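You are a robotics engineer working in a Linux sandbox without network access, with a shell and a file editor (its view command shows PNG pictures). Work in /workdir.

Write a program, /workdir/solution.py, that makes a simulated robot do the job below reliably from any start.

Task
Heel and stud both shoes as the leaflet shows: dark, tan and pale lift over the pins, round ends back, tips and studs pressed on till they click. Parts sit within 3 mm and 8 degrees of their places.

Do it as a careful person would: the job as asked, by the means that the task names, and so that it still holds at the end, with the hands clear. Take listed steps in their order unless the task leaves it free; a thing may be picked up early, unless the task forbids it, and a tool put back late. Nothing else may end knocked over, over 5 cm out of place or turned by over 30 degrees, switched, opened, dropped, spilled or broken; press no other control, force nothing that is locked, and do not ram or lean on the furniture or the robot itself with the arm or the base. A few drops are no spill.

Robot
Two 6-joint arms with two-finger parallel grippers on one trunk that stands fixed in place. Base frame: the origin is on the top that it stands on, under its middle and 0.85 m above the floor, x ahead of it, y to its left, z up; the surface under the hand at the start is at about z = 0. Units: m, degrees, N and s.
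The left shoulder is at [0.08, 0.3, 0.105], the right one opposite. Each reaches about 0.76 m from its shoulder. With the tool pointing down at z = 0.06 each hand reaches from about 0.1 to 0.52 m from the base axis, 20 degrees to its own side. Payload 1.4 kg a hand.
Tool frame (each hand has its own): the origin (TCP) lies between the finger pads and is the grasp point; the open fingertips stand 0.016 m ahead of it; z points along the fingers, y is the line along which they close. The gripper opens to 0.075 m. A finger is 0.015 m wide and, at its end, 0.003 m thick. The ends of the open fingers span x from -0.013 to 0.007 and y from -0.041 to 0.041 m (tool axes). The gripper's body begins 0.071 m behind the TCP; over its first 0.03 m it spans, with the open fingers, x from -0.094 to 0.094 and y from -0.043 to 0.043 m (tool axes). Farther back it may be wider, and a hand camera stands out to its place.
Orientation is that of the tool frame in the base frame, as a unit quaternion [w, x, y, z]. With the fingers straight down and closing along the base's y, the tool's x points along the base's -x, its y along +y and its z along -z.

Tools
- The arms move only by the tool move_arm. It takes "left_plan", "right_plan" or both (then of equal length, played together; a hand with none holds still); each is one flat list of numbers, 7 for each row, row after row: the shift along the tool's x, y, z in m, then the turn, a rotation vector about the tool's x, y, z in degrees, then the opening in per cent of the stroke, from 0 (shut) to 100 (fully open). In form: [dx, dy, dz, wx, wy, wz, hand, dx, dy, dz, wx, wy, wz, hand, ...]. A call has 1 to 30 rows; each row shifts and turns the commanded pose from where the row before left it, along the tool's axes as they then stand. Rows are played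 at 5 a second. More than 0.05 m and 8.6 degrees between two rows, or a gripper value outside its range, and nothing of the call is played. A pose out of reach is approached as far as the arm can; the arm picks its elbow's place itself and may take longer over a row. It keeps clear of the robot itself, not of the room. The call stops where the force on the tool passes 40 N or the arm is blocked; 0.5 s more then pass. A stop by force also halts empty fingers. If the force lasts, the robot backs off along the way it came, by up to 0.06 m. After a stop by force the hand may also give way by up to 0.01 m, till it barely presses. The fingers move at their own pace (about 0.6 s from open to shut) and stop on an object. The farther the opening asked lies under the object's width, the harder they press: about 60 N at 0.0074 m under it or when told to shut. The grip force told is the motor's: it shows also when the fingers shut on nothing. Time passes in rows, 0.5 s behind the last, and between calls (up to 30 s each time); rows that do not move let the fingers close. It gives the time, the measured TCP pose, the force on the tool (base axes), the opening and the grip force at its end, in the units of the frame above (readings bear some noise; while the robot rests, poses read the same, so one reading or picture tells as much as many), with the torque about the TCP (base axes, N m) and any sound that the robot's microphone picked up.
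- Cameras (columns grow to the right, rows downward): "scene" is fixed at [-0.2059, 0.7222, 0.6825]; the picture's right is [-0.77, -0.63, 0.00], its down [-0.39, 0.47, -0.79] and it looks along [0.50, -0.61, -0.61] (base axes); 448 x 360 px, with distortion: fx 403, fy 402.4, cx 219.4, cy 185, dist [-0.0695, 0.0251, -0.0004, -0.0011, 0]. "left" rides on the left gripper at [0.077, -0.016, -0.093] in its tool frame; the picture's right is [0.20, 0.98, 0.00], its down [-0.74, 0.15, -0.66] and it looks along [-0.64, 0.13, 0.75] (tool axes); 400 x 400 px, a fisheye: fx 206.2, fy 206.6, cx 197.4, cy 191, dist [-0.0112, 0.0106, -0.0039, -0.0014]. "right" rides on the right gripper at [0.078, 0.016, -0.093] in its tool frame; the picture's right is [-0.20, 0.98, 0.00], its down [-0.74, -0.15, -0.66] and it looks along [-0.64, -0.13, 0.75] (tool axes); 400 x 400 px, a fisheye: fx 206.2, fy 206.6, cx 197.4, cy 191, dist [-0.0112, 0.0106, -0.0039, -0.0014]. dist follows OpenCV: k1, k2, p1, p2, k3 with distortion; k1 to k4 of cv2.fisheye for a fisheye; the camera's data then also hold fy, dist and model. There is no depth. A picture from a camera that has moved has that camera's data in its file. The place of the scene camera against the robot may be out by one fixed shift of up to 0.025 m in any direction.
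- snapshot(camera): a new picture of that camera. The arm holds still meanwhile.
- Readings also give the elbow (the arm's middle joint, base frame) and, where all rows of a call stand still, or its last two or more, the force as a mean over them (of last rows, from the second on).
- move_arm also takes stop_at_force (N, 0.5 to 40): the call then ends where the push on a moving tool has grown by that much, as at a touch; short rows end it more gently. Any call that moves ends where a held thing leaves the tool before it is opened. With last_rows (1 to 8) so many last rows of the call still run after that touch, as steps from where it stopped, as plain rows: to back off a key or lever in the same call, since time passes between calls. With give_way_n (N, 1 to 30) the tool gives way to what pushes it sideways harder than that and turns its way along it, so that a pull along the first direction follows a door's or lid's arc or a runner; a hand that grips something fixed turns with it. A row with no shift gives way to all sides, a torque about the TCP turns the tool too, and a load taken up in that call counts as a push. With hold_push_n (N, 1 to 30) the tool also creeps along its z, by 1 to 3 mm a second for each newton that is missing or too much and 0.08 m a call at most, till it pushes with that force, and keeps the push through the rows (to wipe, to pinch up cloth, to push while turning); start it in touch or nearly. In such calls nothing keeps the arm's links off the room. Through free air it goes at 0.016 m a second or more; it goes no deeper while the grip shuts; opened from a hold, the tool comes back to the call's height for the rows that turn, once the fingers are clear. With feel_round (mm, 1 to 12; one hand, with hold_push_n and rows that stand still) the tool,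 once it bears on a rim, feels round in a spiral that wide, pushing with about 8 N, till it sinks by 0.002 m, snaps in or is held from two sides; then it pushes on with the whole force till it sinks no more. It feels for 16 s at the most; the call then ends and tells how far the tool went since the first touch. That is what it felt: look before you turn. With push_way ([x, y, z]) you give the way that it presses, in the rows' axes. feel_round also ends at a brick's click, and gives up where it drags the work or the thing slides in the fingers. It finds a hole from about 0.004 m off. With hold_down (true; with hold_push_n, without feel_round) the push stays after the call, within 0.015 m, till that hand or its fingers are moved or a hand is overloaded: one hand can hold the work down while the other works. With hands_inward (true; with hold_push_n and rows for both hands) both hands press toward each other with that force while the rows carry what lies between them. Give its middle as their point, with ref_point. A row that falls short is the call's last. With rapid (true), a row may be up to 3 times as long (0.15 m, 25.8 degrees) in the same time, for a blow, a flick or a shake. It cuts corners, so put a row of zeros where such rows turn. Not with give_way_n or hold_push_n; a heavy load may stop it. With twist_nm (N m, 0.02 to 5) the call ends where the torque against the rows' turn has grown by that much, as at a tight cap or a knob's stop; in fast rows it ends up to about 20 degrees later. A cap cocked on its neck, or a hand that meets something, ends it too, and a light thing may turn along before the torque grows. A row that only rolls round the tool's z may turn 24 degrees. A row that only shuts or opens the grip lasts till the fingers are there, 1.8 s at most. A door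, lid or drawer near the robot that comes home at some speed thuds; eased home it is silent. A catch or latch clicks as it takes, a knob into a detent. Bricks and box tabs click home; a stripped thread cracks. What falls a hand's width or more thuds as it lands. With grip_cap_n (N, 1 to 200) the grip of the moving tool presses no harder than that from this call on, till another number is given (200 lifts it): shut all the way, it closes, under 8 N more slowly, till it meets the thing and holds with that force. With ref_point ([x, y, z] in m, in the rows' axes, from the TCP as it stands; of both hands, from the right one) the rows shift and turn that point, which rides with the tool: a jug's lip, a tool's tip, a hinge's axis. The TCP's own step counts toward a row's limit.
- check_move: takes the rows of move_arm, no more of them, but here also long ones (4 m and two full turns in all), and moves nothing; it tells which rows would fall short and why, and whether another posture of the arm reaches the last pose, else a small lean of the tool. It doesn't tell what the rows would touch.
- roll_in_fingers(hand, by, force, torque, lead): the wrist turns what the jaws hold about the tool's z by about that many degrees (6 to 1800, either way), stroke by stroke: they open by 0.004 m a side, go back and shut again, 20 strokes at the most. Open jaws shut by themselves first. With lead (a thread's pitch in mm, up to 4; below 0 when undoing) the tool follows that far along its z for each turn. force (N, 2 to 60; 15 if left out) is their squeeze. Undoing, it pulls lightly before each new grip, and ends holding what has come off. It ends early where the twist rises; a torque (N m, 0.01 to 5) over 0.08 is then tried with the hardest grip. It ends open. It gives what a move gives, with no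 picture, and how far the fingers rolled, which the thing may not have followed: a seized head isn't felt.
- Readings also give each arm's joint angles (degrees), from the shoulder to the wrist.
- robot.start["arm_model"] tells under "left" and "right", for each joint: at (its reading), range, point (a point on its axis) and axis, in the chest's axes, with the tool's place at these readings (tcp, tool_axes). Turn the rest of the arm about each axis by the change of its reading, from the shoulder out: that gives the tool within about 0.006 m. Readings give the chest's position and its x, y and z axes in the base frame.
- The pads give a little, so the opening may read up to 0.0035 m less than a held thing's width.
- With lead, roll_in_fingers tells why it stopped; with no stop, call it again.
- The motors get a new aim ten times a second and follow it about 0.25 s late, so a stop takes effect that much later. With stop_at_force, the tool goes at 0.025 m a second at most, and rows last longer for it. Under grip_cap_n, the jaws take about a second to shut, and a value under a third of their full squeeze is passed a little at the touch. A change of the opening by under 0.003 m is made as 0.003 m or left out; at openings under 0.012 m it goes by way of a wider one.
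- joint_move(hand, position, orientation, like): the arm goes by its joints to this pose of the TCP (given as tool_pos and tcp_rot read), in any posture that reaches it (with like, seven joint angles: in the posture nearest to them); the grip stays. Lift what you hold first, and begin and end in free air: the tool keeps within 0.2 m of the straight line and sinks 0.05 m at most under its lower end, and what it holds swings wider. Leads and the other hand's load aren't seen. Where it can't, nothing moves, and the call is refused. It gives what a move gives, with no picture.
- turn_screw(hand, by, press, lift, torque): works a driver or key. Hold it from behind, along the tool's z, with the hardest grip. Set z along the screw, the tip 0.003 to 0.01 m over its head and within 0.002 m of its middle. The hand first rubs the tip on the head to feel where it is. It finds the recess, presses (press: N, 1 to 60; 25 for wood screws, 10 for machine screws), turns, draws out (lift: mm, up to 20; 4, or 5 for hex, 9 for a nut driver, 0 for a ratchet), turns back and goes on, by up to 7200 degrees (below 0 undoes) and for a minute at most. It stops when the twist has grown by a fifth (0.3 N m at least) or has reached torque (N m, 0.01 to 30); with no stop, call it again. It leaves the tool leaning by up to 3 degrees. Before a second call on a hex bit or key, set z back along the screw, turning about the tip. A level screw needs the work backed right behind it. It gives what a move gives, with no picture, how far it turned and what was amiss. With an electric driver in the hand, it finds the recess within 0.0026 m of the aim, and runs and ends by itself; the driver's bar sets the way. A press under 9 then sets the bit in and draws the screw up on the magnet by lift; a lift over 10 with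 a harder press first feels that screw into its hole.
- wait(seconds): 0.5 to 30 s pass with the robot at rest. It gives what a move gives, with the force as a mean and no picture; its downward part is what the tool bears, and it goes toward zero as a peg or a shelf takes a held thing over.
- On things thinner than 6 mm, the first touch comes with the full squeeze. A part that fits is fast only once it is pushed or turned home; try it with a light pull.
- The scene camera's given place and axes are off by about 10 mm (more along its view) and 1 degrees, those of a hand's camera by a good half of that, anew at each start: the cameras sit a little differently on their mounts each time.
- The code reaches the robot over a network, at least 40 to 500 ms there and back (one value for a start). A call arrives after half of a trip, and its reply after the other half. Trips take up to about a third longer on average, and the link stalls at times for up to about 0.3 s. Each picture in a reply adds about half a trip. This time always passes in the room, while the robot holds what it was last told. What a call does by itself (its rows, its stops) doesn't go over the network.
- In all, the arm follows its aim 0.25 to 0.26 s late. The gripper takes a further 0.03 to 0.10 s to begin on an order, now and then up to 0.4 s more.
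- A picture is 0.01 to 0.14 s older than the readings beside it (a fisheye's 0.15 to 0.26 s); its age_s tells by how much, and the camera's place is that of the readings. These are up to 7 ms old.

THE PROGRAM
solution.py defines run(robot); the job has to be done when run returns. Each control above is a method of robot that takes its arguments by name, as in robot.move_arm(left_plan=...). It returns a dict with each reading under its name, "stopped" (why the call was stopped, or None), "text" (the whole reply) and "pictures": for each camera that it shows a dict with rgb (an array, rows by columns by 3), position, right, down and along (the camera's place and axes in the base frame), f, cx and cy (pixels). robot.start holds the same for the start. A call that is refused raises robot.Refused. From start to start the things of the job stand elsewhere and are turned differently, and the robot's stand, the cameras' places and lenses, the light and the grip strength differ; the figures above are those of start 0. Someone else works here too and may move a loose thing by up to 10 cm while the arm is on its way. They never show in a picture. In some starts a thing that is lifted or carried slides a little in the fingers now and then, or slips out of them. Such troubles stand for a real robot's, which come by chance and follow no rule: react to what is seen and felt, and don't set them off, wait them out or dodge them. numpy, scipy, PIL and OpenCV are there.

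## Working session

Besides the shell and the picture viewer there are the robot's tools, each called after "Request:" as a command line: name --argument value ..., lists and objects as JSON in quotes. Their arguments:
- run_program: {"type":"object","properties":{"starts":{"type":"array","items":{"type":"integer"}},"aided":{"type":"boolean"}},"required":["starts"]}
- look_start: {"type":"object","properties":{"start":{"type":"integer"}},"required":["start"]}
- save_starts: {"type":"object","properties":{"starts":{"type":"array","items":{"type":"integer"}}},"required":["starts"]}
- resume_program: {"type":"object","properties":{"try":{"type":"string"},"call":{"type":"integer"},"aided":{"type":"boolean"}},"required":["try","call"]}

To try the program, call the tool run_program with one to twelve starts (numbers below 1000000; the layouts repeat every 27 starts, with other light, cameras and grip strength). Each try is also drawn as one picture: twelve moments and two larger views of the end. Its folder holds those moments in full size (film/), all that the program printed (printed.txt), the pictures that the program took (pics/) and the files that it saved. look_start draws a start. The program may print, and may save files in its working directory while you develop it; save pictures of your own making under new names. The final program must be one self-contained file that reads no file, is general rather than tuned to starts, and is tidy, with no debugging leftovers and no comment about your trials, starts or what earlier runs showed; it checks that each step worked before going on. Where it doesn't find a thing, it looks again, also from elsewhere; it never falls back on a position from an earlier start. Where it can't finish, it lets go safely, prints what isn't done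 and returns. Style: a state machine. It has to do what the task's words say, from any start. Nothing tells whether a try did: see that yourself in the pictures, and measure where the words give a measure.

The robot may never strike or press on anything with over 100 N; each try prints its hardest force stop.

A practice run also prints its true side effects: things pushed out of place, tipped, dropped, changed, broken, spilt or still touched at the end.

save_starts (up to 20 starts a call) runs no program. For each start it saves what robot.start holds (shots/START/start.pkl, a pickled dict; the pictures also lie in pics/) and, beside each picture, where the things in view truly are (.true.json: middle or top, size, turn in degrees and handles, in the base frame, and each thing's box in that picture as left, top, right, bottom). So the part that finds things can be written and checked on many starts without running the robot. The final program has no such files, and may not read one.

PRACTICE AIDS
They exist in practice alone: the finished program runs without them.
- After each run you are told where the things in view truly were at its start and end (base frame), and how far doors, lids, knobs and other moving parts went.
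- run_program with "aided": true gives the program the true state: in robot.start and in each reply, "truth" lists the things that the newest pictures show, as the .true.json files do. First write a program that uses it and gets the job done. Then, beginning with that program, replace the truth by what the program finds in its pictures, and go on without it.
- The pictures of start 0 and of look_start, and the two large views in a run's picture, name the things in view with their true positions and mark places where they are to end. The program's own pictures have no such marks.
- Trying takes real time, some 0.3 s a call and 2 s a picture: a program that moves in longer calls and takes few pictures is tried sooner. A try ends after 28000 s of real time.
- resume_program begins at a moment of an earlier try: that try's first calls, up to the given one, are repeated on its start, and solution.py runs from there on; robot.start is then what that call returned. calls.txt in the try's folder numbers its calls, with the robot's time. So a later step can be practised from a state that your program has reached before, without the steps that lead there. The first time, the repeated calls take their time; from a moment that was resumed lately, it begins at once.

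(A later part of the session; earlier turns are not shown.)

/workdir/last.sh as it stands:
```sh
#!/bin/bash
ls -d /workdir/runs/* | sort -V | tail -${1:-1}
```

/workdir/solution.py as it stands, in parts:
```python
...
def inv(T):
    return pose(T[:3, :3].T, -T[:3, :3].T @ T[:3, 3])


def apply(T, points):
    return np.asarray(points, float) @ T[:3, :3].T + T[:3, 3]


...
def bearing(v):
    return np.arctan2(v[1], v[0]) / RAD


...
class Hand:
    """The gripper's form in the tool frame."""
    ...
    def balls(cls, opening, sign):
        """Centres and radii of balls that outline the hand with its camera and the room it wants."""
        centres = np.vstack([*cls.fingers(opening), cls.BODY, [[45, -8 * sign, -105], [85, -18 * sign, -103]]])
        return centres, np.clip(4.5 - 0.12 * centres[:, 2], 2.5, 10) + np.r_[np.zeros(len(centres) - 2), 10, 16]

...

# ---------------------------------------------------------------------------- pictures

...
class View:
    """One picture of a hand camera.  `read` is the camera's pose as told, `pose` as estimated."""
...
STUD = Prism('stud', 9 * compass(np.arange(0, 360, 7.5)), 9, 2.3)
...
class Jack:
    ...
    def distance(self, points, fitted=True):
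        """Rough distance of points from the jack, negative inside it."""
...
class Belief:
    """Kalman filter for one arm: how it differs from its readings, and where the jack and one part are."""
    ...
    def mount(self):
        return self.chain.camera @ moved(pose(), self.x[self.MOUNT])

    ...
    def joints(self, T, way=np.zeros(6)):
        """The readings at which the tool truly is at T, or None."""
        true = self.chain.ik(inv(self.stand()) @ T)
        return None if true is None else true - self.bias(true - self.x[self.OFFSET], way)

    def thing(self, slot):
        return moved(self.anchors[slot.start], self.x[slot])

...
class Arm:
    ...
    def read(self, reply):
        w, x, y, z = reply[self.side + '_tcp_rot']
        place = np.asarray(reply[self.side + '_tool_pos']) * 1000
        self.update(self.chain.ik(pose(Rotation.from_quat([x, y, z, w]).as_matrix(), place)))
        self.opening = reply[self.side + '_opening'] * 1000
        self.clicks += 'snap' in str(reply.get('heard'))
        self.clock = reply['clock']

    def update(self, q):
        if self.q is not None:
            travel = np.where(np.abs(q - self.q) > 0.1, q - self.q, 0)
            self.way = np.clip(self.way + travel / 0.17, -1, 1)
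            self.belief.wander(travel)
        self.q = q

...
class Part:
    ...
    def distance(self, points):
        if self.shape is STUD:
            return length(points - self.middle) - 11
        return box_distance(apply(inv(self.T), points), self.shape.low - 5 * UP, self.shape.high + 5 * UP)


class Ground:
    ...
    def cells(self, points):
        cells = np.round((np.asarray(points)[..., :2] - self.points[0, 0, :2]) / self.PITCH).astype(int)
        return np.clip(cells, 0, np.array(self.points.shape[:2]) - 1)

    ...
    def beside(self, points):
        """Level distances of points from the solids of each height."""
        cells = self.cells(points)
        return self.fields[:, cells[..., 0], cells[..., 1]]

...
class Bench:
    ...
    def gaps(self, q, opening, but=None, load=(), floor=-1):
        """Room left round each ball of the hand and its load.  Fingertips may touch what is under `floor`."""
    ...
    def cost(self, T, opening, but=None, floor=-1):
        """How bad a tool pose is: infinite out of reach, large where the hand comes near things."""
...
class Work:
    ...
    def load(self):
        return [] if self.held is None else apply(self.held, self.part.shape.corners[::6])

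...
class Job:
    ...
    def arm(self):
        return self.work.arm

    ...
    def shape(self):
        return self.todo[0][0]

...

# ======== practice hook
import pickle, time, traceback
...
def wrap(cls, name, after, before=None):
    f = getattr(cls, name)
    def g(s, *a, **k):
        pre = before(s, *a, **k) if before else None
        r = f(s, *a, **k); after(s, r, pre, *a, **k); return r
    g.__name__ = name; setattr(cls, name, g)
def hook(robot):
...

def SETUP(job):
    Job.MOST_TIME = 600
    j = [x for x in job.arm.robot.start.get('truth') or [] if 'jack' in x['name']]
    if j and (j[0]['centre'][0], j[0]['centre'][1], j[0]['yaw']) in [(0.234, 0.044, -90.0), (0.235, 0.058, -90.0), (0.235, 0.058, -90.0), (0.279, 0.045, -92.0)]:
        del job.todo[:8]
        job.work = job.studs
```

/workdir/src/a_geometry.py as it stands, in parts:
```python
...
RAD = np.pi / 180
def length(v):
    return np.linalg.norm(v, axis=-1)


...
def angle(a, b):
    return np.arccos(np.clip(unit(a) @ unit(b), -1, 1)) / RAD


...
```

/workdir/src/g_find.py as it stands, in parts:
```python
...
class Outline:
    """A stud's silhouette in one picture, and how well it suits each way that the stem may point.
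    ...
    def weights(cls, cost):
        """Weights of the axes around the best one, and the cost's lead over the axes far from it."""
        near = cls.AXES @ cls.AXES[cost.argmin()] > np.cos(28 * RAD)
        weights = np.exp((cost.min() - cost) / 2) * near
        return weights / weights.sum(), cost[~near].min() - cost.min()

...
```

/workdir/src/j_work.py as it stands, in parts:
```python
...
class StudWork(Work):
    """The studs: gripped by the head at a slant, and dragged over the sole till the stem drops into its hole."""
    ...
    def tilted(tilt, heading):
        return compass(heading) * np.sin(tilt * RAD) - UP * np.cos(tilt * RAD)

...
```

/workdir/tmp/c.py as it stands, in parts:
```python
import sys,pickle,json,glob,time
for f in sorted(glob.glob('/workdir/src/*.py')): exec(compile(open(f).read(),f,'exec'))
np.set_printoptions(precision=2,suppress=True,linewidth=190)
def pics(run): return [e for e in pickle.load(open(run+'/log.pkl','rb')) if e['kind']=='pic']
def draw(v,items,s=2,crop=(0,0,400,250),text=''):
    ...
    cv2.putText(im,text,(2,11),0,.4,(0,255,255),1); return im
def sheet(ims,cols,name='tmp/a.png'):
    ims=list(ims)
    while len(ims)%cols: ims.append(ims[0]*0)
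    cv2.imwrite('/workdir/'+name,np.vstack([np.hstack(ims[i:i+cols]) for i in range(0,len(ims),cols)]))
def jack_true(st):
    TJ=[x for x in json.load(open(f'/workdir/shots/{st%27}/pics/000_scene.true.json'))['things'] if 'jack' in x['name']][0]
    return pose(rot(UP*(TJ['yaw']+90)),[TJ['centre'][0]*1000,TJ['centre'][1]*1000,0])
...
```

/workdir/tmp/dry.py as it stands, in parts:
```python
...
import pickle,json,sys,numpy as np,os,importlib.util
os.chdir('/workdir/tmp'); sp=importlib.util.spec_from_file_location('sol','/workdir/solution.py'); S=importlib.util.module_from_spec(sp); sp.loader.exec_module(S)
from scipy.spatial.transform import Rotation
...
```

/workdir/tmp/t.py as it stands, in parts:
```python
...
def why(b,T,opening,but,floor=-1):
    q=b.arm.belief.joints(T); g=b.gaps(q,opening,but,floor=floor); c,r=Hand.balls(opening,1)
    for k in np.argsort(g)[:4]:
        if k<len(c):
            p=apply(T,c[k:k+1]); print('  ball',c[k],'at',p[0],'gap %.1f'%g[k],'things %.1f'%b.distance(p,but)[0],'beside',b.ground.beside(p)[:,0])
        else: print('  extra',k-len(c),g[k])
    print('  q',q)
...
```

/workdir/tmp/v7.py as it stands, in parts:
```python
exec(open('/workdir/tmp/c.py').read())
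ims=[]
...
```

```bash
cd /workdir && cat > tmp/replay.py <<'E'
# job=replay(run,call): replays a recorded run with the run's own source; NS holds that source's names; setup(NS) may patch it
exec(open('/workdir/tmp/c.py').read())
import os
class End(BaseException): pass
def unstrip(r):
    r=dict(r)
    if r.get('pictures'): r['pictures']={k:dict(p,rgb=cv2.imdecode(p['rgb'],-1)) for k,p in r['pictures'].items()}
    return r
class Replay:
    class Refused(Exception): pass
    def __init__(s,run,upto): s.log=pickle.load(open(run+'/log.pkl','rb')); s.start=unstrip(s.log[0][2]); s.n=0; s.upto=upto; s.truth=s.start.get('truth') or []; s.clock=0
    def __getattr__(s,name):
        def call(**kw):
            if s.n+1>min(s.upto,len(s.log)-1): raise End()
            s.n+=1
            if s.log[s.n][0]!=name: print('diverged at',s.n,name,s.log[s.n][0]); raise End()
            r=s.log[s.n][2]
            if isinstance(r,str): raise s.Refused(r)
            s.truth=r.get('truth') or s.truth
            return unstrip(r)
        return call
def replay(run,upto=10**9,setup=None):
    global NS
    run=run if '/' in run else '/workdir/runs/'+run
    src=open(run+'/solution.py').read(); NS={'__name__':'old'}
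    exec(compile(src.split('# ======== practice hook')[0],'old.py','exec'),NS)
    if 'def SETUP' in src: exec(src[src.index('def SETUP'):],NS)
    if setup: setup(NS)
    job=NS['JOB']=NS['Job'](Replay(run,upto))
    try: NS.get('SETUP',id)(job); job.run()
    except End: pass
    except Exception as e: print('crash',repr(e))
    return job
def renew(o,memo=None):
    """Turn objects of the run's source into objects of the present one."""
    memo={} if memo is None else memo
    if id(o) in memo: return memo[id(o)]
    for k in 'DARK TAN PALE TIP STUD'.split():
        if o is NS[k]: return globals()[k]
    if isinstance(o,(list,tuple)): return type(o)(renew(x,memo) for x in o)
    if type(o).__module__=='old':
        n=memo[id(o)]=object.__new__(globals()[type(o).__name__]); n.__dict__.update({k:renew(v,memo) for k,v in o.__dict__.items()}); return n
    return o
def why(b,T,opening,but,floor=-1):
    q=b.arm.belief.joints(T)
    if q is None: return print('  unreachable')
    g=b.gaps(q,opening,but,floor=floor); c,r=Hand.balls(opening,b.arm.chain.sign); print('  q',q,'cost %.0f'%b.cost(T,opening,but,floor))
    for k in np.argsort(g)[:3]:
        if g[k]>0: break
        if k<len(c):
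            p=apply(T,c[k:k+1]); print('  ball',c[k],'at',p[0],'gap %.1f'%g[k],'things %.1f'%b.distance(p,but)[0],'beside',b.ground.beside(p)[:,0])
        else: print('  extra',k-len(c),g[k])
def map_picture(b,name='tmp/a.png',scale=1.5):
    f=b.ground.fields; im=np.zeros(f.shape[1:]+(3,),np.uint8); im[:]=(90,140,190)
    for k,c in enumerate([(230,230,230),(0,200,255),(255,120,0),(0,0,255)]): im[f[k]<0]=c
    for p in b.parts: cv2.polylines(im,[b.ground.cells(apply(p.T,p.shape.rim))[:,::-1].astype(np.int32)],True,(0,0,0))
    im=im[::-1,::-1][60:400]; im=cv2.resize(im[:,30:380] if b.arm.chain.sign>0 else im[:,380:730],None,fx=scale,fy=scale,interpolation=0)
    if name: cv2.imwrite('/workdir/'+name,im)
    return im
def harvest(run):
    """Records of every look: picture call, final pose, state, held part and truth in the arm's frame."""
    recs=[]
    def setup(N):
        look=N['Arm'].look
        def close():
            if recs and 'pose' not in recs[-1]:
                r=recs[-1]; job=N['JOB']; w=job.work; v=r.pop('view'); J=w.belief.thing(Belief.JACK)
                r.update(pose=v.pose,free=np.packbits(v.free),mount=w.belief.mount(),J=J,held=w.held,tool=w.arm.tool,shape=w.part and w.part.shape.name,T=w.part and w.part.T,todo=len(job.todo),side=w.arm.side,opening=w.arm.opening)
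        def new(s,*a):
            close(); v=look(s,*a); f=sys._getframe(1); names=[]
            while f: names.append(f.f_code.co_name); f=f.f_back
            recs.append(dict(run=run,n=s.robot.n,view=v,by=names[0],state=names[names.index('run')-1],truth=s.robot.truth,pic=s.robot.log[s.robot.n][2]['pictures'][s.side])); return v
        N['Arm'].look=new
        play=N['Arm'].play
        N['Arm'].play=lambda s,*a,**k:(close(),play(s,*a,**k))[1]
    replay(run,setup=setup); recs=[r for r in recs if 'pose' in r]
    pickle.dump(recs,open(f'/workdir/runs/{run}/looks.pkl','wb')); return recs
def looks(*runs):
    out=[]
    for run in runs:
        f=f'/workdir/runs/{run}/looks.pkl'; out+=pickle.load(open(f,'rb')) if os.path.exists(f) else harvest(run)
    return out
def view_of(r):
    v=View(dict(r['pic'],rgb=cv2.imdecode(r['pic']['rgb'],-1))); v.pose=r['pose']; v.free=np.unpackbits(r['free']).reshape(v.free.shape)>0; return v
def truths(r,word=''):
    G=r['J']@inv(jack_true(int(r['run'].split('start')[1])))
    return [(x['name'],apply(G,np.array(x['centre'])*1000),x['tilt'],x['yaw']+90+bearing(G[:3,0])) for x in r['truth'] if word in x['name']]
E
cat > tmp/h.py <<'E'
exec(open('/workdir/tmp/replay.py').read())
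for r in sys.argv[1:]: print(r,len(looks(r)))
E
(python3 tmp/h.py 021_start{24,4,0,1} & python3 tmp/h.py 021_start{2,3,5,6}; wait) 2>&1 | tail -12
cut -c1-175 runs/021_start5/verbose.txt | sed -n '10,75p' | grep -v "^CHOOSE"
```

```text
Not done: stud on the left shoe
Not done: stud on the left shoe
Not done: stud on the right shoe
Not done: stud on the right shoe
Not done: stud on the right shoe
Not done: stud on the right shoe
021_start4 43
Not done: stud on the right shoe
Not done: stud on the right shoe
021_start0 142
Not done: stud on the right shoe
021_start1 130
   plan stud [ 355.  -177.9   11.7] ['0:24/35', '0:36/35', '0:12/35']
   stock #20 st(168,-194|0)x1 st(189,-289|0)x1 st(355,-179|0)x3 st(301,-143|180)x2 st(328,-328|90)x2 st(218,-137|0)x1 st(270,-229|0)x1 st(383,-257|0)x2 st(468,-317|90)x1
   locate True #20 [ 354.6 -178.9    9.8] off [-1.   3.8 56. ] | err [ 0.4 -0.9 -1.7] tilt 0/0
CLOSE_IN t=28 call=20 todo=8
   locate False o0 #22 [ 354.6 -178.9    9.8] off [-0.8 -0.4 17.6] | err [-33.6  40.1  -1.7] tilt 0/180
FORGET t=31 call=22 todo=8
REACH t=31 call=22 todo=8
   plan stud [ 382.8 -256.7   10.2] ['0:12/35', '0:0/35', '0:24/35']
   stock #26 st(168,-194|0)x1 st(189,-289|0)x1 st(301,-143|180)x2 st(327,-330|90)x3 st(218,-137|0)x1 st(270,-229|0)x1 st(383,-256|0)x3 st(468,-317|90)x1 st(384,-221|180)x1 st(
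   locate True #26 [ 382.5 -256.4    9.8] off [ 0.8 -1.  56.7] | err [-0.6 -0.4 -1.7] tilt 0/0
CLOSE_IN t=35 call=26 todo=8
   locate True o36 #28 [ 382.1 -256.7   10.4] off [ 0.4 -0.8 19.3] | err [-1.  -0.6 -1.1] tilt 0/0
   locate True o34 #30 [ 381.8 -255.7   10.6] off [-0.3  0.   0.2] | err [-1.4  0.4 -0.9] tilt 0/0
GRASP t=40 call=30 todo=8
ROUTE t=44 call=32 todo=8
   measure True o17 #33 open 15.8 [ 2.4  0.1 12.6] slant 36
CARRY t=44 call=33 todo=8
   measure True o9 #36 open 15.8 [ 2.4  0.5 12.8] slant 35
   jack True 0.97/28/h4/s0.8 #36 held at [ 0.1  3.  19.1] | err [ 0.5 -0.4 -0.4] tilt 15/15
FIT t=50 call=36 todo=8
   measure True o16 #38 open 15.8 [ 2.6  0.6 12.9] slant 36
   jack True 0.93/28/h4/s1.5 #38 held at [-0.2  2.9 13.2] | err [ 1.2 -0.5 -1.3] tilt 15/15
   measure True o13 #40 open 15.8 [ 2.7  0.8 13.2] slant 36
   jack True 0.90/28/h4/s3.4 #40 held at [-0.2  3.   8.6] | err [ 0.2 -0.3 -1. ] tilt 14/15
   measure True o11 #42 open 15.8 [ 2.9  0.5 13.1] slant 38
   jack True 0.97/29/h4/s2.2 #42 held at [ 3.1 -0.1  9.5] | err [ 0.5 -0.5 -1.1] tilt 13/16
   measure True o14 #46 open 16.4 [ 3.   0.6 13. ] slant 37
   jack True 0.93/27/h3/s2.2 #46 held at [ 1.2 -2.   5.2] | err [ 0.3 -0.1 -1.4] tilt 2/6
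   thread False (0, 0) [ 1.2 -2.   5.2] | err [ 0.3 -0.1 -1.4] tilt 2/6
   measure True o12 #49 open 16.4 [ 2.9  0.8 12.9] slant 36
FIT t=66 call=49 todo=8
   measure True o13 #51 open 16.4 [ 2.9  1.  13. ] slant 36
   jack True 0.90/26/h3/s1.2 #51 held at [1.7 2.1 5.5] | err [ 0.1  0.8 -1. ] tilt 14/16
   measure True o12 #53 open 16.4 [ 3.2  0.5 12.8] slant 35
   jack True 0.96/27/h3/s0.7 #53 held at [1.6 0.6 8.3] | err [ 0.  -0.7 -1.2] tilt 15/17
   measure True o11 #55 open 16.4 [ 3.3  0.7 12.9] slant 35
   jack True 0.97/29/h4/s0.9 #55 held at [ 1.9  0.8 12.3] | err [ 0.3  0.4 -1.2] tilt 15/16
   HEARD snap call 58
   measure True o18 #59 open 16.7 [ 2.6  0.4 12.3] slant 37
   jack True 0.90/27/h3/s3.0 #59 held at [-0.5 -0.4 -0.7] | err [ 0.5 -0.5 -1.3] tilt 1/0
   thread True (0, 0) [-0.5 -0.4 -0.7] | err [ 0.5 -0.5 -1.3] tilt 1/0
SEAT t=81 call=59 todo=8
   press (27,) [-1.5  0.1 -0.5  0.   0.  -0. ] [-1.5, -2.8, 27.5]
VERIFY t=90 call=65 todo=8
   jack True 0.88/21/h3/s2.8 #66
   in_place True o34 #66 | err [ 1.  -0.2 -0.7] tilt 0/0
TAP t=90 call=66 todo=8
   jack True 0.82/18/h3/s1.1 #69
   press (30,) [-1.3  0.5 -0.8 -0.1  0.1 -0. ] [-0.6, -1.2, 33.0]
VERIFY t=104 call=75 todo=8
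   jack True 0.76/16/h3/s2.1 #76
   in_place True o36 #76 | err [ 1.  -0.2 -0.7] tilt 0/0
TAP t=104 call=76 todo=8
   jack True 0.78/18/h3/s1.5 #79
   STOPPED move_arm stopped in row 3 (right hand): the arm was blocked (hand on something outside); the commanded pose is now the measured one
   press (32,) [ 2.2  2.4 -1.6 -0.  -0.6 -0.1] [0.5, 2.2, 26.6]
VERIFY t=116 call=84 todo=8
Traceback (most recent call last):
  File "solution.py", line 2061, in run
    try: SETUP(JOB) if 'SETUP' in globals() else None; JOB.run()
                                                       ~~~~~~~^^
  File "solution.py", line 1717, in run
    state = state()
  File "solution.py", line 2027, in g
    r = f(s, *a, **k); after(s, r, pre, *a, **k); return r
```

```bash
cd /workdir && cat > lg.sh <<'E'
#!/bin/bash
# lg.sh run from to : compact log between calls
awk -v a=$2 -v b=$3 '/^[A-Z_]+ t=/{split($3,c,"=");n=c[2]+0} n>=a&&n<=b' runs/$1/verbose.txt | grep -v "stock\|^CHOOSE\|^CLOSE_IN\|^ROUTE" | sed -E 's/ +/ /g; s/\[ /[/g; s/ todo=[0-9]+//; s/\(the readings.*//; s/; the commanded.*//' | cut -c1-${4:-150}
E
chmod +x lg.sh; ./lg.sh 021_start0 138 305
```

```text
ADVANCE t=204 call=138
REACH t=204 call=138
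 plan stud [333.1 -163.2 15.8] ['0:24/35', '0:36/35', '0:12/35']
 locate False o0 #142 [333.1 -163.2 15.8] off [1. -2.4 53.6] | err [85. 63.1 -3.8] tilt 0/0
FORGET t=212 call=142
REACH t=212 call=142
 plan stud [245.1 -403.7 13.1] ['0:324/35', '0:312/35', '2:288/35']
 locate True #146 [243.1 -402. 9.6] off [2.3 -1.7 59.7] | err [-0. 7.2 -2.1] tilt 0/0
 locate True o21 #148 [244. -402.3 8.8] off [0.3 0.3 18. ] | err [0.9 7. -2.9] tilt 0/0
 locate True o16 #150 [243.2 -401.7 9.5] off [1.1 -0.1 -2.4] | err [0.1 7.6 -2.1] tilt 0/0
 locate True o16 #152 [242.6 -401.7 9.8] off [-0.3 0. -0.7] | err [-0.5 7.5 -1.8] tilt 0/0
GRASP t=226 call=152
 measure True o18 #155 open 15.6 [4.2 1.1 14.5] slant 36
CARRY t=230 call=155
 measure True o16 #158 open 15.6 [4.8 0.3 14.3] slant 37
 jack True 0.92/36/h1/s0.7 #158 held at [0.2 2.2 24.9] | err [0.5 -3.1 -0.6] tilt 14/16
FIT t=237 call=158
 measure True o18 #160 open 15.6 [4.8 0.5 14.5] slant 38
 jack True 0.93/38/h0/s0.7 #160 held at [2. 0.5 8.9] | err [0.3 -3.9 -0.6] tilt 13/16
 measure True o18 #162 open 15.6 [4.7 0.7 14.6] slant 38
 jack True 0.95/39/h1/s0.6 #162 held at [0.7 1.2 9.3] | err [0.1 -3.2 -1.2] tilt 14/17
 STOPPED move_arm stopped in row 8 (right hand): the held thing left the tool
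RECOVER t=246 call=164
SURVEY t=249 call=166
REACH t=266 call=175
 plan stud [247.5 -223.5 22.3] ['0:12/35', '0:48/35', '0:0/35']
 locate True #179 [250.5 -222.6 16.9] off [-3.6 0.5 60.3] | err [1.3 3.3 -2.6] tilt 14/0
RETHINK t=273 call=179
REACH t=273 call=179
 plan stud [189.6 -175.3 16.6] ['0:24/35', '1:12/35', '2:0/35']
 locate True #183 [188.9 -177.7 17.5] off [-1.7 -0. 52.6] | err [1.3 1.9 -2.1] tilt 0/0
 locate True o33 #185 [188.2 -178.1 18.3] off [0.1 -1.3 15.6] | err [0.6 1.5 -1.2] tilt 0/0
 locate True o27 #187 [189.1 -177.8 17.6] off [-0.6 -0.8 1.1] | err [1.5 1.8 -2. ] tilt 0/0
 locate True o32 #189 [189.5 -177.6 17.2] off [-1.3 -1. 1.2] | err [1.9 2. -2.3] tilt 0/0
 locate True o34 #191 [189.7 -177.5 17.2] off [-1.3 -1.1 1.3] | err [2.1 2.1 -2.4] tilt 0/0
GRASP t=287 call=191
 measure True o16 #194 open 15.8 [3.1 1. 16.2] slant 35
CARRY t=291 call=194
 measure True o17 #197 open 15.8 [3.7 -0.1 15.6] slant 36
 jack True 0.95/37/h1/s0.7 #197 held at [2.5 2.5 26.9] | err [2.9 0.1 -1.6] tilt 15/15
FIT t=296 call=197
 measure True o17 #199 open 15.8 [3.9 -0.2 15.5] slant 37
 jack True 0.95/37/h0/s0.4 #199 held at [1.3 0.8 7.3] | err [2.6 0.3 -1.3] tilt 13/15
 measure True o17 #201 open 15.8 [4.9 -1.4 14.9] slant 35
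 jack True 0.95/37/h0/s0.4 #201 held at [1.3 -0.4 8.5] | err [2.7 -1.7 -1. ] tilt 17/17
 measure True o12 #203 open 15.8 [6.6 -2.6 14.4] slant 28
 jack True 0.95/39/h1/s0.5 #203 held at [1.9 -2.3 10.2] | err [3.5 -2.2 -2.1] tilt 23/16
 measure True o16 #207 open 16.8 [3.6 0.3 15.1] slant 41
 jack True 1.00/40/h0/s1.6 #207 held at [0.9 0.4 0.2] | err [1.8 0.1 -1.4] tilt 2/5
 thread True (0, 0) [0.9 0.4 0.2] | err [1.8 0.1 -1.4] tilt 2/5
SEAT t=312 call=207
 HEARD snap call 209
 press (27,) [0.5 -0.2 -1.8 -0.2 -0. -0. ] [0.1, -0.1, 20.5]
VERIFY t=320 call=212
 jack True 0.95/39/h0/s1.2 #213
 in_place True o36 #213 | err [1. -0.2 -0.7] tilt 0/0
ADVANCE t=320 call=213
REACH t=320 call=213
 plan stud [248.8 -224.3 18.7] ['0:358/19', '0:358/20', '6:408/35']
 locate True #217 [249.3 -223. 17.8] off [0.2 -2.7 55. ] | err [0.1 2.9 -1.6] tilt 15/0
 locate True o33 #219 [248.5 -222.7 19.6] off [-0.4 -1.9 13.9] | err [-0.7 3.2 0.2] tilt 16/0
 locate True o33 #221 [248.1 -222.4 20.3] off [0.6 -0.7 -2. ] | err [-1.1 3.6 0.8] tilt 15/0
 locate True o33 #223 [247.9 -222.4 20.5] off [-0.2 0. 0.1] | err [-1. 3.7 1. ] tilt 12/0
GRASP t=334 call=223
REACH t=339 call=226
 plan stud [247.9 -222.4 20.5] ['1:340/20', '1:340/23', '5:390/20']
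 locate True #230 [253.7 -217.7 14.8] off [-5.9 -4.6 60.7] | err [3.3 1.8 -2.9] tilt 42/41
RETHINK t=342 call=230
REACH t=342 call=230
 plan stud [363.1 -323.1 6.2] ['77:84/-30', '78:96/-30', '81:108/-30']
 locate True #234 [363.2 -323.7 7. ] off [0. -0.3 54.3] | err [0.5 3.9 2.4] tilt 180/180
 locate True o36 #236 [363.4 -323.2 7.3] off [-1.9 -0.5 17.3] | err [0.7 4.3 2.7] tilt 180/180
 locate True o32 #238 [363.2 -323. 10.6] off [-0.5 0.5 -3.7] | err [0.5 4.5 6. ] tilt 180/180
 locate True o36 #240 [363.3 -322.7 10.9] off [-0.5 0.2 -0.5] | err [0.6 4.8 6.3] tilt 180/180
GRASP t=357 call=240
REACH t=363 call=243
 plan stud [147.1 -220.9 6.6] ['82:120/-30', '82:0/-30', '83:24/-30']
 locate False o0 #248 [147.1 -220.9 6.6] off [-1.3 -1.1 56.3] | err [45.4 -63. 2. ] tilt 180/180
FORGET t=369 call=248
REACH t=369 call=248
 plan stud [253.7 -217.7 14.8] ['24:86/-7', '30:68/-7']
 locate True o23 #252 [251.3 -217.7 15.8] off [2.6 -0.8 52.8] | err [0.7 1.8 -1.9] tilt 42/41
 locate True o25 #254 [249.9 -218. 18.3] off [2. 0.3 14.8] | err [-0.7 1.5 0.6] tilt 42/41
 locate True o25 #256 [249.9 -219.9 23. ] off [0.6 1.8 -1.6] | err [-0.8 -0.4 5.3] tilt 42/41
 locate True o26 #258 [249.3 -220.5 23.2] off [-1.4 -1.3 -1.5] | err [-1.3 -1. 5.5] tilt 42/41
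 locate True o26 #260 [249. -221.9 26. ] off [0.6 1.6 -1.9] | err [-1.5 -2.4 8.3] tilt 42/41
GRASP t=385 call=260
REACH t=390 call=263
 plan stud [103.6 -157.8 9.5] ['82:348/-30', '82:168/-30', '82:336/-30']
 locate True #267 [104.1 -156. 11.5] off [-1. -2.7 51.1] | err [2.4 2. 7. ] tilt 180/180
 locate True o36 #269 [104.2 -155.6 10. ] off [-0.3 -1.6 18.6] | err [2.6 2.4 5.4] tilt 180/180
 locate True o28 #271 [104.7 -155.2 10.6] off [-0.4 -1.6 -1. ] | err [3. 2.7 6.1] tilt 180/180
 locate True o31 #273 [104.8 -155.2 9.3] off [-0.6 0.4 1.7] | err [3.1 2.7 4.7] tilt 180/180
 locate True o32 #275 [104.8 -155.3 9.7] off [-0.4 0.1 -1. ] | err [3.1 2.7 5.1] tilt 180/180
GRASP t=406 call=275
 measure True o13 #278 open 15.6 [-3.1 0.9 12.4] slant 151
TURN t=410 call=278
 ways ['51:[379.9 -160.6 17.9] t90', '52:[388. -169.9 17.9] t90']
 measure True o13 #282 open 15.6 [-3.5 1.3 12.4] slant 150
 locate True o36 #286 [387.3 -157.8 9. ] off [-11.3 -2.1 26.3] | err [0.2 3.3 -0. ] tilt 90/90
REACH t=422 call=286
 plan stud [387.3 -157.8 9. ] ['36:352/5', '41:360/5', '51:344/5']
 locate True #290 [388. -158. 9.2] off [-1. -0.3 52.4] | err [0.9 3.1 0.1] tilt 90/90
 locate True o32 #292 [388.1 -157.9 9.3] off [-0. 0.5 18.4] | err [1. 3.1 0.2] tilt 90/90
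 locate True o32 #294 [388.5 -157.6 8.7] off [-0. -1.2 0.6] | err [1.4 3.4 -0.4] tilt 90/90
GRASP t=433 call=294
 measure True o0 #297 open 16.1 [1.4 0. 13.6] slant 95
TURN t=437 call=297
 ways ['5:[385.1 -165.4 21.6] t42', '6:[382.7 -159.7 21.6] t42']
 measure True o0 #301 open 16.1 [1.4 0. 13.6] slant 95
 locate True o29 #305 [385.2 -162. 9.2] off [-0.6 -3.3 26.6] | err [1. 2.9 -0.5] tilt 42/41
REACH t=449 call=305
 plan stud [385.2 -162. 9.2] ['0:46/-7', '5:28/5', '6:64/-7']
 locate True #309 [383. -163.2 10.4] off [2.3 0.6 55.1] | err [-1.2 1.7 0.8] tilt 42/41
```

```bash
cd /workdir && ./lg.sh 021_start6 83 326 130 | grep -v "^ jack\|^VERIFY\|^SEAT\|^CARRY\|^FIT\|in_place True\|HEARD snap\|^ADV" | awk '!/measure/ || (++m%3==1)'
```

```text
REACH t=124 call=83
 plan stud [297.7 -273.3 14.5] ['0:12/35', '0:0/35', '0:348/35']
 locate True #87 [293.5 -273. 17. ] off [3.9 -0.1 48. ] | err [4.4 1.8 -2.6] tilt 0/0
 locate True o26 #89 [287.9 -273.7 22.2] off [4.7 1.3 11.6] | err [-1.2 1.1 2.6] tilt 0/0
 locate True o30 #91 [288.6 -274.2 21.7] off [-0.5 0.4 1.9] | err [-0.6 0.7 2.1] tilt 0/0
 locate True o29 #93 [288.8 -274.4 21.6] off [-0.4 -0.4 -1.4] | err [-0.4 0.5 2. ] tilt 0/0
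 locate True o29 #95 [288.4 -274.4 21.8] off [-0.7 -0.8 -1.5] | err [-0.8 0.4 2.3] tilt 0/0
GRASP t=140 call=95
REACH t=144 call=98
 plan stud [262.3 -241.5 20.8] ['2:60/35', '3:72/35', '4:84/35']
 locate True #102 [262.1 -242.4 21.1] off [1.1 0.6 54.2] | err [4.3 1.7 -2.5] tilt 0/0
 locate True o36 #104 [261.4 -243.4 22.3] off [2.5 1.1 16.2] | err [3.6 0.7 -1.3] tilt 0/0
 locate True o36 #106 [261.6 -243.9 22.5] off [0. -0.8 -0.9] | err [3.7 0.2 -1. ] tilt 0/0
 locate True o36 #108 [261.2 -244.6 23.1] off [0.4 0.4 -0.5] | err [3.3 -0.5 -0.5] tilt 0/0
GRASP t=157 call=108
 measure True o18 #111 open 16.2 [4.5 -0.1 12.9] slant 32
 measure True o17 #118 open 16.9 [4.6 -0.2 12.9] slant 31
 thread True (0, 0) [0.4 0.8 -0.1] | err [1.4 1.5 -1.8] tilt 5/2
 press (27,) [-0.3 -0.2 -1.1 -0.3 0.2 0.3] [0.4, -0.7, 20.3]
REACH t=188 call=128
 plan stud [261.7 -243. 21.4] ['1:48/35', '2:60/35', '3:72/35']
 locate False o0 #132 [261.7 -243. 21.4] off [0.1 0.2 54.6] | err [-42.8 27.9 0.8] tilt 0/90
FORGET t=196 call=132
REACH t=196 call=132
 plan stud [305.2 -271.8 21. ] ['36:3/-15', '41:11/-15', '41:-5/-15']
 locate True o30 #136 [312.8 -268.8 14. ] off [-5.6 -2.3 63. ] | err [4.8 1.6 -3.1] tilt 90/90
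 locate True o30 #138 [313.2 -268.6 14.8] off [0.9 0.3 17.3] | err [5.2 1.8 -2.3] tilt 90/90
 locate True o31 #140 [312.6 -268.8 17. ] off [1.8 0.6 1.1] | err [4.6 2.6 -0.1] tilt 90/90
 locate True o31 #142 [312.8 -269.4 16.3] off [1.6 -0. 1.5] | err [4.7 2.2 -0.8] tilt 90/90
 locate True o30 #144 [312.5 -269.7 17.6] off [1.9 -0.1 0.4] | err [11.4 2.4 0.5] tilt 90/90
RETHINK t=214 call=145
REACH t=214 call=145
 plan stud [202.1 -231.2 11. ] ['43:-5/20', '71:3/-15', '72:3/5']
 locate True #149 [200.4 -231.6 9.9] off [2. 1.5 55.9] | err [4.7 1.4 0.8] tilt 90/90
 locate True o32 #151 [199.6 -231.4 11.2] off [1.8 0.9 18.2] | err [3.9 1.6 2.1] tilt 90/90
 locate True o31 #153 [198.6 -230.2 12.6] off [-0.2 -0.8 -2.4] | err [2.9 2.5 3.6] tilt 90/90
 locate True o29 #155 [197.8 -229.9 13.6] off [1.2 -0.9 0.2] | err [2.1 2.8 4.6] tilt 90/90
GRASP t=226 call=155
REACH t=231 call=158
 plan stud [312.5 -269.7 17.6] ['37:3/35', '42:11/35', '42:-5/35']
 locate True o33 #162 [312.8 -270.5 15. ] off [1. 1.3 58.9] | err [4.7 1.2 -2.1] tilt 90/90
RETHINK t=237 call=162
REACH t=237 call=162
 plan stud [312.8 -270.5 15. ] ['37:3/-15', '43:-5/-15', '43:11/-15']
 locate True #166 [312.1 -270.2 17.3] off [1.1 0.1 53.1] | err [4. 1.5 0.2] tilt 90/90
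 locate True o30 #168 [312.4 -270.3 17.2] off [-0.4 -0.1 18. ] | err [4.4 1.4 0.2] tilt 90/90
 locate True o31 #170 [312.4 -270.2 18. ] off [-0.4 -0.2 0.5] | err [4.3 1.5 0.9] tilt 90/90
GRASP t=249 call=170
TURN t=253 call=173
 ways ['3:[391.7 -202.7 19.8] t42', '3:[393.6 -206. 19.8] t42']
 measure True o11 #177 open 15.1 [-2.9 1.2 13.3] slant -123
 STOPPED move_arm stopped in row 6 (right hand): the force on the tool passed its limit at 68 N 
RECOVER t=260 call=178
TURN t=263 call=181
 ways ['46:[408.5 -271.9 23.2] t90', '46:[410.8 -267.7 23.2] t90']
 locate True o30 #189 [409.2 -269. 11.9] off [-3.8 -6.1 23.9] | err [5.1 0.4 2.8] tilt 90/90
REACH t=275 call=189
 plan stud [350.9 -397.2 12.5] ['50:72/-30', '77:84/-30', '84:60/-30']
 locate True #194 [351.7 -397.3 12.5] off [0.4 0.1 54.3] | err [5. 4.2 0.9] tilt 0/0
 locate True o36 #196 [352. -397.2 13. ] off [0.2 0.4 17. ] | err [5.3 4.3 1.4] tilt 0/0
 locate True o30 #198 [352.1 -397.2 13.1] off [-0.6 0.4 -1.1] | err [5.4 4.2 1.5] tilt 0/0
 locate True o33 #200 [352.3 -397.4 13.3] off [-1.7 0.3 -1.5] | err [5.5 4.1 1.7] tilt 0/0
 locate True o32 #202 [352.4 -397.2 13.3] off [1.6 1.1 1.2] | err [5.7 4.3 1.7] tilt 0/0
GRASP t=296 call=202
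REACH t=301 call=205
 plan stud [409.2 -269. 11.9] ['36:264/-15', '38:84/35', '40:84/20']
 locate True #210 [408.5 -268.9 10.5] off [1.7 -1. 55.3] | err [4.4 0.6 1.4] tilt 90/90
 locate True o31 #212 [409.2 -269.4 7.3] off [0.5 -0.1 21.1] | err [5. 0.1 -1.8] tilt 90/90
 locate True o26 #214 [409.3 -269.4 7. ] off [0.7 0. -0.5] | err [5.2 0.1 -2. ] tilt 90/90
GRASP t=318 call=214
 measure True o11 #217 open 15.8 [-0.9 0.1 12.5] slant 77
TURN t=322 call=217
 ways ['2:[394. -215.1 19.1] t42', '2:[393.1 -326.1 19.1] t42']
 locate True o30 #225 [398.4 -209.6 10.2] off [-3.7 -0.3 25.9] | err [7.1 5. 5.7] tilt 138/41
REACH t=334 call=225
 plan stud [401.8 -368.4 5.6] ['78:84/-30', '95:96/-30', '118:108/-30']
 locate True #229 [401.5 -364. 9.3] off [1.1 -3.6 51.4] | err [4.1 5.1 4.7] tilt 180/180
 locate True o36 #231 [402.1 -364.1 9.2] off [0.6 1.4 18.1] | err [4.7 4.9 4.6] tilt 180/180
 locate True o36 #233 [402.4 -364.1 9.9] off [0.3 0.9 -1.7] | err [5. 4.9 5.3] tilt 180/180
 locate True o34 #235 [402.4 -364.3 9. ] off [-1.7 -0.2 -0.8] | err [4.9 4.7 4.4] tilt 180/180
GRASP t=347 call=235
REACH t=352 call=238
 plan stud [203.2 -226.7 11.4] ['38:-1/20', '43:-9/20', '53:-9/35']
 locate True #242 [201.2 -228.1 9.8] off [1.8 3.6 57.3] | err [4.6 0.6 0.7] tilt 90/90
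 locate True o30 #244 [199.5 -227.5 12.2] off [3.5 0.7 18.7] | err [2.8 1.2 3.1] tilt 90/90
 locate True o32 #246 [199.1 -226.5 12.9] off [1.2 -0.2 -1.7] | err [2.4 2.2 3.8] tilt 90/90
 locate True o31 #248 [198.6 -226.4 13.3] off [-0.3 -0.2 -1.4] | err [1.9 2.3 4.2] tilt 90/90
 locate True o33 #250 [198.5 -226.5 13.3] off [-0.7 -0.8 -0.7] | err [1.8 2.2 4.3] tilt 90/90
GRASP t=366 call=250
 STOPPED move_arm stopped in row 5 (right hand): the held thing left the tool
RECOVER t=371 call=252
SURVEY t=374 call=254
REACH t=389 call=263
 plan stud [395.7 -211.8 12. ] ['0:41/-7', '5:23/-7', '5:23/5']
 locate True #267 [396.9 -209.3 10.9] off [2.5 -0.7 55.5] | err [2.1 2.3 1.3] tilt 42/41
 locate True o36 #269 [397.1 -209.1 11.7] off [-0.6 0.5 16.1] | err [2.3 2.5 2.1] tilt 42/41
 locate True o36 #271 [397.3 -208.9 11.4] off [-0.4 0.7 -0.5] | err [2.5 2.6 1.7] tilt 42/41
GRASP t=401 call=271
 measure True o7 #277 open 15.8 [-0.7 0. 11.7] slant 32
 thread True (0, 0) [-0.7 -1.5 0.3] | err [-0. -0.6 -1.4] tilt 1/2
 press (27,) [0.2 -0.1 -1.6 -0.1 0.2 -0.2] [2.2, 3.0, 23.4]
REACH t=430 call=289
 plan stud [234.4 -232.3 15.8] ['41:1/-15', '42:9/-15', '42:1/5']
 locate True #293 [237.9 -231.5 14.2] off [-3.2 -0.1 55.6] | err [6.1 2.3 -2.9] tilt 90/90
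 locate True o17 #295 [237.5 -230.4 24.3] off [-0.1 -1. 7.9] | err [5.7 3.4 7.2] tilt 90/90
 locate True o19 #297 [238. -230.8 20.9] off [0.2 -0.7 3. ] | err [6.2 3.1 3.8] tilt 90/90
 locate True o20 #299 [236.7 -229.9 27.8] off [0.7 -1.8 -7.3] | err [11.9 4.2 10.7] tilt 90/90
RETHINK t=445 call=300
REACH t=445 call=300
 plan stud [236.7 -229.9 27.8] ['36:3/35', '38:3/20', '41:-5/35']
 locate True #304 [236.2 -232.3 14.6] off [1.1 3.4 69.7] | err [4.5 1.4 -2.5] tilt 90/90
RETHINK t=450 call=304
REACH t=450 call=304
 plan stud [236.2 -232.3 14.6] ['42:3/5', '45:11/-15', '46:3/-15']
 locate True #308 [237.6 -231.7 14.4] off [-0.8 -0.1 55.6] | err [5.8 2.1 -2.7] tilt 90/90
 locate True o26 #310 [236.6 -231.2 18.2] off [1.2 -0.5 13.9] | err [4.8 2.3 1.1] tilt 90/90
 locate True o29 #312 [236.6 -231. 18.1] off [0.4 -0.9 -0.3] | err [4.8 2.6 1. ] tilt 90/90
GRASP t=460 call=312
 measure True o11 #315 open 15.8 [1. -0. 12.5] slant 95
TURN t=464 call=315
 ways ['11:[239.5 -423.1 20.5] t42', '12:[163.5 -137.7 20.5] t42']
 locate True o31 #323 [239.6 -426. 10.1] off [-0.7 3.6 24.2] | err [6.3 5.2 0.4] tilt 42/41
REACH t=475 call=323
 plan stud [239.6 -426. 10.1] ['1:276/-15', '6:276/-7', '6:259/-15']
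 STOPPED move_arm stopped in row 10 (right hand): the arm was blocked
RECOVER t=479 call=325
```

```bash
cd /workdir && cat > tmp/t.py <<'E'
exec(open('tmp/replay.py').read())
np.set_printoptions(precision=1)
OUTS=[]
for run in ('021_start6','021_start0','021_start1','021_start3'):
    L=looks(run); seqs=[]
    for r in L:
        if r['state']=='reach': seqs.append([r])
        elif r['state']=='close_in': seqs[-1].append(r)
    for s in seqs:
        if len(s)<3: continue
        T=s[-1]['T']; t=min(truths(s[0],'stud'),key=lambda t:length(t[1]-T[:3,3]))
        if length(t[1]-T[:3,3])>20: continue
        rest=StudWork.RESTS[abs(StudWork.RESTS-t[2]).argmin()]
        axis=StudWork.tilted(rest,bearing(-T[:3,2])); c=t[1]-3.5*axis
        rows=[]
        for r in s:
            v=view_of(r); o=Outline(v,v.pose,c,7)
            if o.agreed<12: continue
            w,_=Outline.weights(o.cost+(np.arccos(np.clip(Outline.AXES@axis,-1,1))/RAD/6)**2)
            rows.append((w@o.centres,o.toward,w@o.swell,length(o.eye-c),o.agreed,r['n']))
        if len(rows)<3: continue
        lean=np.arcsin(s[-1]['tool'][2,0]*-1)/RAD
        # triangulate first against last
        H=sum(np.eye(3)-np.outer(x[1],x[1]) for x in rows); p=np.linalg.solve(H,sum((np.eye(3)-np.outer(x[1],x[1]))@x[0] for x in rows))
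        OUTS.append((run,rest,lean,p-c))
        print(run[-2:],rows[0][5],'t%3d lean %3.0f'%(rest,lean),'tri',p-c,'par %.0f'%angle(rows[0][1],rows[-1][1]),'swell',np.array([x[2]+9.5*((x[0]-c)@x[1])/x[3] for x in rows]),'res',np.array([length(np.cross(x[0]-p,x[1])) for x in rows]).max().round(1),[int(x[4]) for x in rows])
E
python3 tmp/t.py
```

```text
t6 20 t  0 lean  35 tri [-2.9 -6.1 -2. ] par 18 swell [0.1 0.3 0.3 0.3 0.3] res 0.9 [36, 36, 35, 34, 35]
t6 62 t  0 lean  35 tri [ 5.7 -1.  -2.6] par 18 swell [-0.1 -0.1 -0.2] res 0.7 [35, 28, 31]
t6 87 t  0 lean  35 tri [-2.1  0.5  2.9] par 17 swell [ 0.1  0.1 -0.1 -0.1 -0.1] res 0.8 [31, 27, 29, 30, 30]
t6 102 t  0 lean  35 tri [ 3.  -0.7 -0.4] par 18 swell [ 0. -0. -0. -0.] res 0.5 [36, 36, 36, 36]
t6 136 t 90 lean -15 tri [ 6.1  3.3 18.1] par 4 swell [ 0.   0.  -0.1 -0.1 -0.1] res 1.0 [26, 27, 24, 26, 25]
t6 149 t 90 lean  20 tri [1.4 2.6 4.9] par 16 swell [ 0.1 -0.   0.1  0.2] res 0.8 [36, 32, 31, 30]
t6 166 t 90 lean -15 tri [1.8 2.3 8.8] par 6 swell [-0.2 -0.1 -0. ] res 0.2 [30, 30, 30]
t6 194 t  0 lean -30 tri [ 4.1  3.8 13.8] par 2 swell [ 0.  -0.1 -0.1 -0.  -0. ] res 0.6 [36, 36, 33, 35, 36]
t6 210 t 90 lean -15 tri [ 4.2 -1.3 -6.8] par 7 swell [-0. -0.  0.] res 0.9 [29, 31, 26]
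t6 229 t180 lean -30 tri [ 4.   4.3 12.7] par 2 swell [0.1 0.  0.1 0. ] res 0.6 [36, 36, 36, 34]
t6 242 t 90 lean  20 tri [1.8 2.  4.3] par 15 swell [0.  0.  0.1 0.1 0.1] res 0.8 [36, 29, 32, 31, 34]
t6 267 t 42 lean  -7 tri [0.5 1.6 6.3] par 8 swell [-0.2 -0.2 -0.3] res 0.2 [36, 36, 36]
t6 293 t 90 lean -15 tri [ 8.7  4.6 15.6] par 4 swell [-0.  0. -0. -0.] res 0.5 [23, 22, 19, 20]
t6 308 t 90 lean   5 tri [1.4 2.9 5.4] par 10 swell [0.1 0.  0.1] res 0.4 [23, 26, 30]
t0 20 t  0 lean  35 tri [-1.5 -0.2 -0.6] par 19 swell [-0.2 -0.2  0. ] res 0.2 [36, 28, 22]
t0 62 t  0 lean  35 tri [-1.3  3.8 -0.5] par 19 swell [-0.3 -0.2 -0.2 -0.2 -0.2] res 0.6 [35, 36, 36, 36, 35]
t0 108 t  0 lean  35 tri [-0.6  2.8 -0.7] par 18 swell [-0.3 -0.3 -0.4 -0.3 -0.2] res 0.4 [36, 31, 33, 33, 32]
t0 146 t  0 lean  35 tri [ 0.8  6.8 -2.9] par 22 swell [-0.1  0.1  0.   0.4] res 0.8 [32, 22, 22, 17]
t0 183 t  0 lean  35 tri [ 1.7  1.9 -2.2] par 17 swell [-0.2 -0.2 -0.2 -0.1 -0.2] res 0.4 [28, 32, 28, 32, 34]
t0 217 t  0 lean  19 tri [-2.7  3.8  2.7] par 15 swell [-0.2 -0.2 -0.2 -0.2] res 0.3 [34, 33, 33, 32]
t0 234 t180 lean -30 tri [-2.5  2.5 30.7] par 3 swell [-0.1 -0.1  0.1  0.1] res 0.8 [36, 36, 36, 36]
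t0 252 t 42 lean  -7 tri [-0.3  1.2  0.7] par 8 swell [0.  0.9 0.9 1.  1. ] res 1.0 [23, 23, 24, 25, 24]
t0 267 t180 lean -30 tri [3.  2.4 3.3] par 4 swell [0.1 0.1 0.3 0.2 0.2] res 0.8 [36, 36, 30, 32, 31]
t0 290 t 90 lean   5 tri [ 1.2  3.2 -0.4] par 12 swell [-0.2 -0.1 -0. ] res 0.4 [31, 32, 32]
t0 309 t 42 lean  -7 tri [-3.1  0.4  6.9] par 9 swell [-0.1 -0.1 -0.1 -0.1] res 0.5 [35, 36, 36, 36]
t0 345 t180 lean -30 tri [-1.3  1.6 17.1] par 3 swell [-0.1 -0.   0.1  0.1  0.1] res 0.8 [35, 36, 35, 32, 36]
t0 368 t 90 lean   5 tri [-0.6  5.2 -0.4] par 11 swell [-0.2 -0.1  0.  -0.1 -0. ] res 0.6 [31, 32, 32, 32, 32]
t0 391 t 42 lean  -7 tri [-1.6  5.3  1.8] par 10 swell [-0.3 -0.2 -0.1] res 0.2 [36, 36, 36]
t1 17 t  0 lean  35 tri [1.6 3.8 1.3] par 17 swell [-0.2 -0.1 -0. ] res 0.2 [36, 36, 36]
t1 51 t  0 lean  35 tri [0.8 2.9 1.9] par 17 swell [-0.3 -0.3 -0.5 -0.4 -0.4] res 0.9 [33, 32, 32, 32, 32]
t1 75 t  0 lean  35 tri [ 5.1  2.4 -0.8] par 18 swell [-0.2 -0.2 -0.1 -0.1 -0.1] res 0.4 [36, 31, 26, 29, 30]
t1 108 t 42 lean  -7 tri [ 2.3 -0.2 -1.6] par 9 swell [-0.1 -0.1  0.1] res 0.1 [36, 35, 33]
t1 141 t 42 lean  -7 tri [4.6 7.  4. ] par 8 swell [-0.1 -0.   0. ] res 0.5 [36, 36, 36]
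t1 201 t 42 lean -15 tri [1.5 4.2 6.3] par 7 swell [0.1 0.1 0.2] res 0.1 [33, 36, 26]
t1 224 t  0 lean  35 tri [ 2.7  1.4 -1.9] par 17 swell [-0.2 -0.2 -0.2 -0.2 -0.2] res 0.5 [34, 31, 31, 33, 31]
t1 254 t 42 lean  -7 tri [ 2.8  3.  -4.4] par 8 swell [-0.1 -0.1 -0.1] res 0.3 [35, 36, 36]
t1 290 t  0 lean -15 tri [0.6 3.8 3.7] par 7 swell [0.  0.  0.3 0.2] res 0.5 [36, 36, 27, 30]
t1 311 t  0 lean  36 tri [ 0.5  4.3 -1.2] par 15 swell [-0.2 -0.2 -0.1 -0.1 -0.1] res 0.3 [36, 36, 36, 35, 35]
t1 344 t  0 lean -15 tri [-0.8  1.   6.3] par 6 swell [0.  0.  0.1 0.1] res 0.5 [36, 36, 36, 36]
t1 365 t  0 lean  35 tri [ 0.5  2.5 -0.9] par 18 swell [-0.2 -0.2 -0.2] res 0.3 [36, 36, 34]
t1 395 t180 lean -31 tri [ 2.7  2.5 -5.3] par 2 swell [0.1 0.1 0.1 0.2 0.2] res 0.5 [36, 36, 36, 36, 36]
t3 102 t  0 lean  35 tri [ 5.4 -1.3  1.3] par 20 swell [-0.   0.   0.1  0.   0. ] res 0.8 [36, 34, 34, 33, 33]
t3 136 t  0 lean  35 tri [ 1.9 -3.6  6.9] par 19 swell [0.4 0.3 0.2] res 0.4 [34, 31, 29]
t3 162 t  0 lean  35 tri [ 1.6 -3.   6.3] par 21 swell [0.3 0.3 0.3 0.2 0.3] res 0.4 [33, 35, 29, 27, 30]
t3 211 t  0 lean  36 tri [-5.2 -1.5  1.8] par 19 swell [0.4 0.4 0.4 0.4 0.4] res 0.4 [31, 32, 32, 31, 31]
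t3 259 t  0 lean -16 tri [-4.6 -1.1  5.5] par 4 swell [0.4 0.6 0.6 0.6] res 0.4 [36, 36, 30, 33]
t3 280 t  0 lean  34 tri [-2.7 -1.1  1.4] par 16 swell [0.2 0.2 0.2 0.3 0.3] res 0.5 [36, 35, 36, 36, 36]
t3 299 t 42 lean -15 tri [4.1 4.8 6. ] par 7 swell [0.3 0.4 0.6 0.5 0.5] res 0.9 [36, 36, 36, 35, 35]
t3 327 t180 lean -31 tri [-5.2  4.5  7.8] par 3 swell [0.5 0.7 0.7 0.7 0.7] res 0.7 [36, 30, 33, 33, 32]
t3 342 t 42 lean -15 tri [-5.8  1.3  4.5] par 5 swell [0.4 0.6 0.6 0.7 0.6] res 0.4 [36, 36, 36, 36, 36]
```

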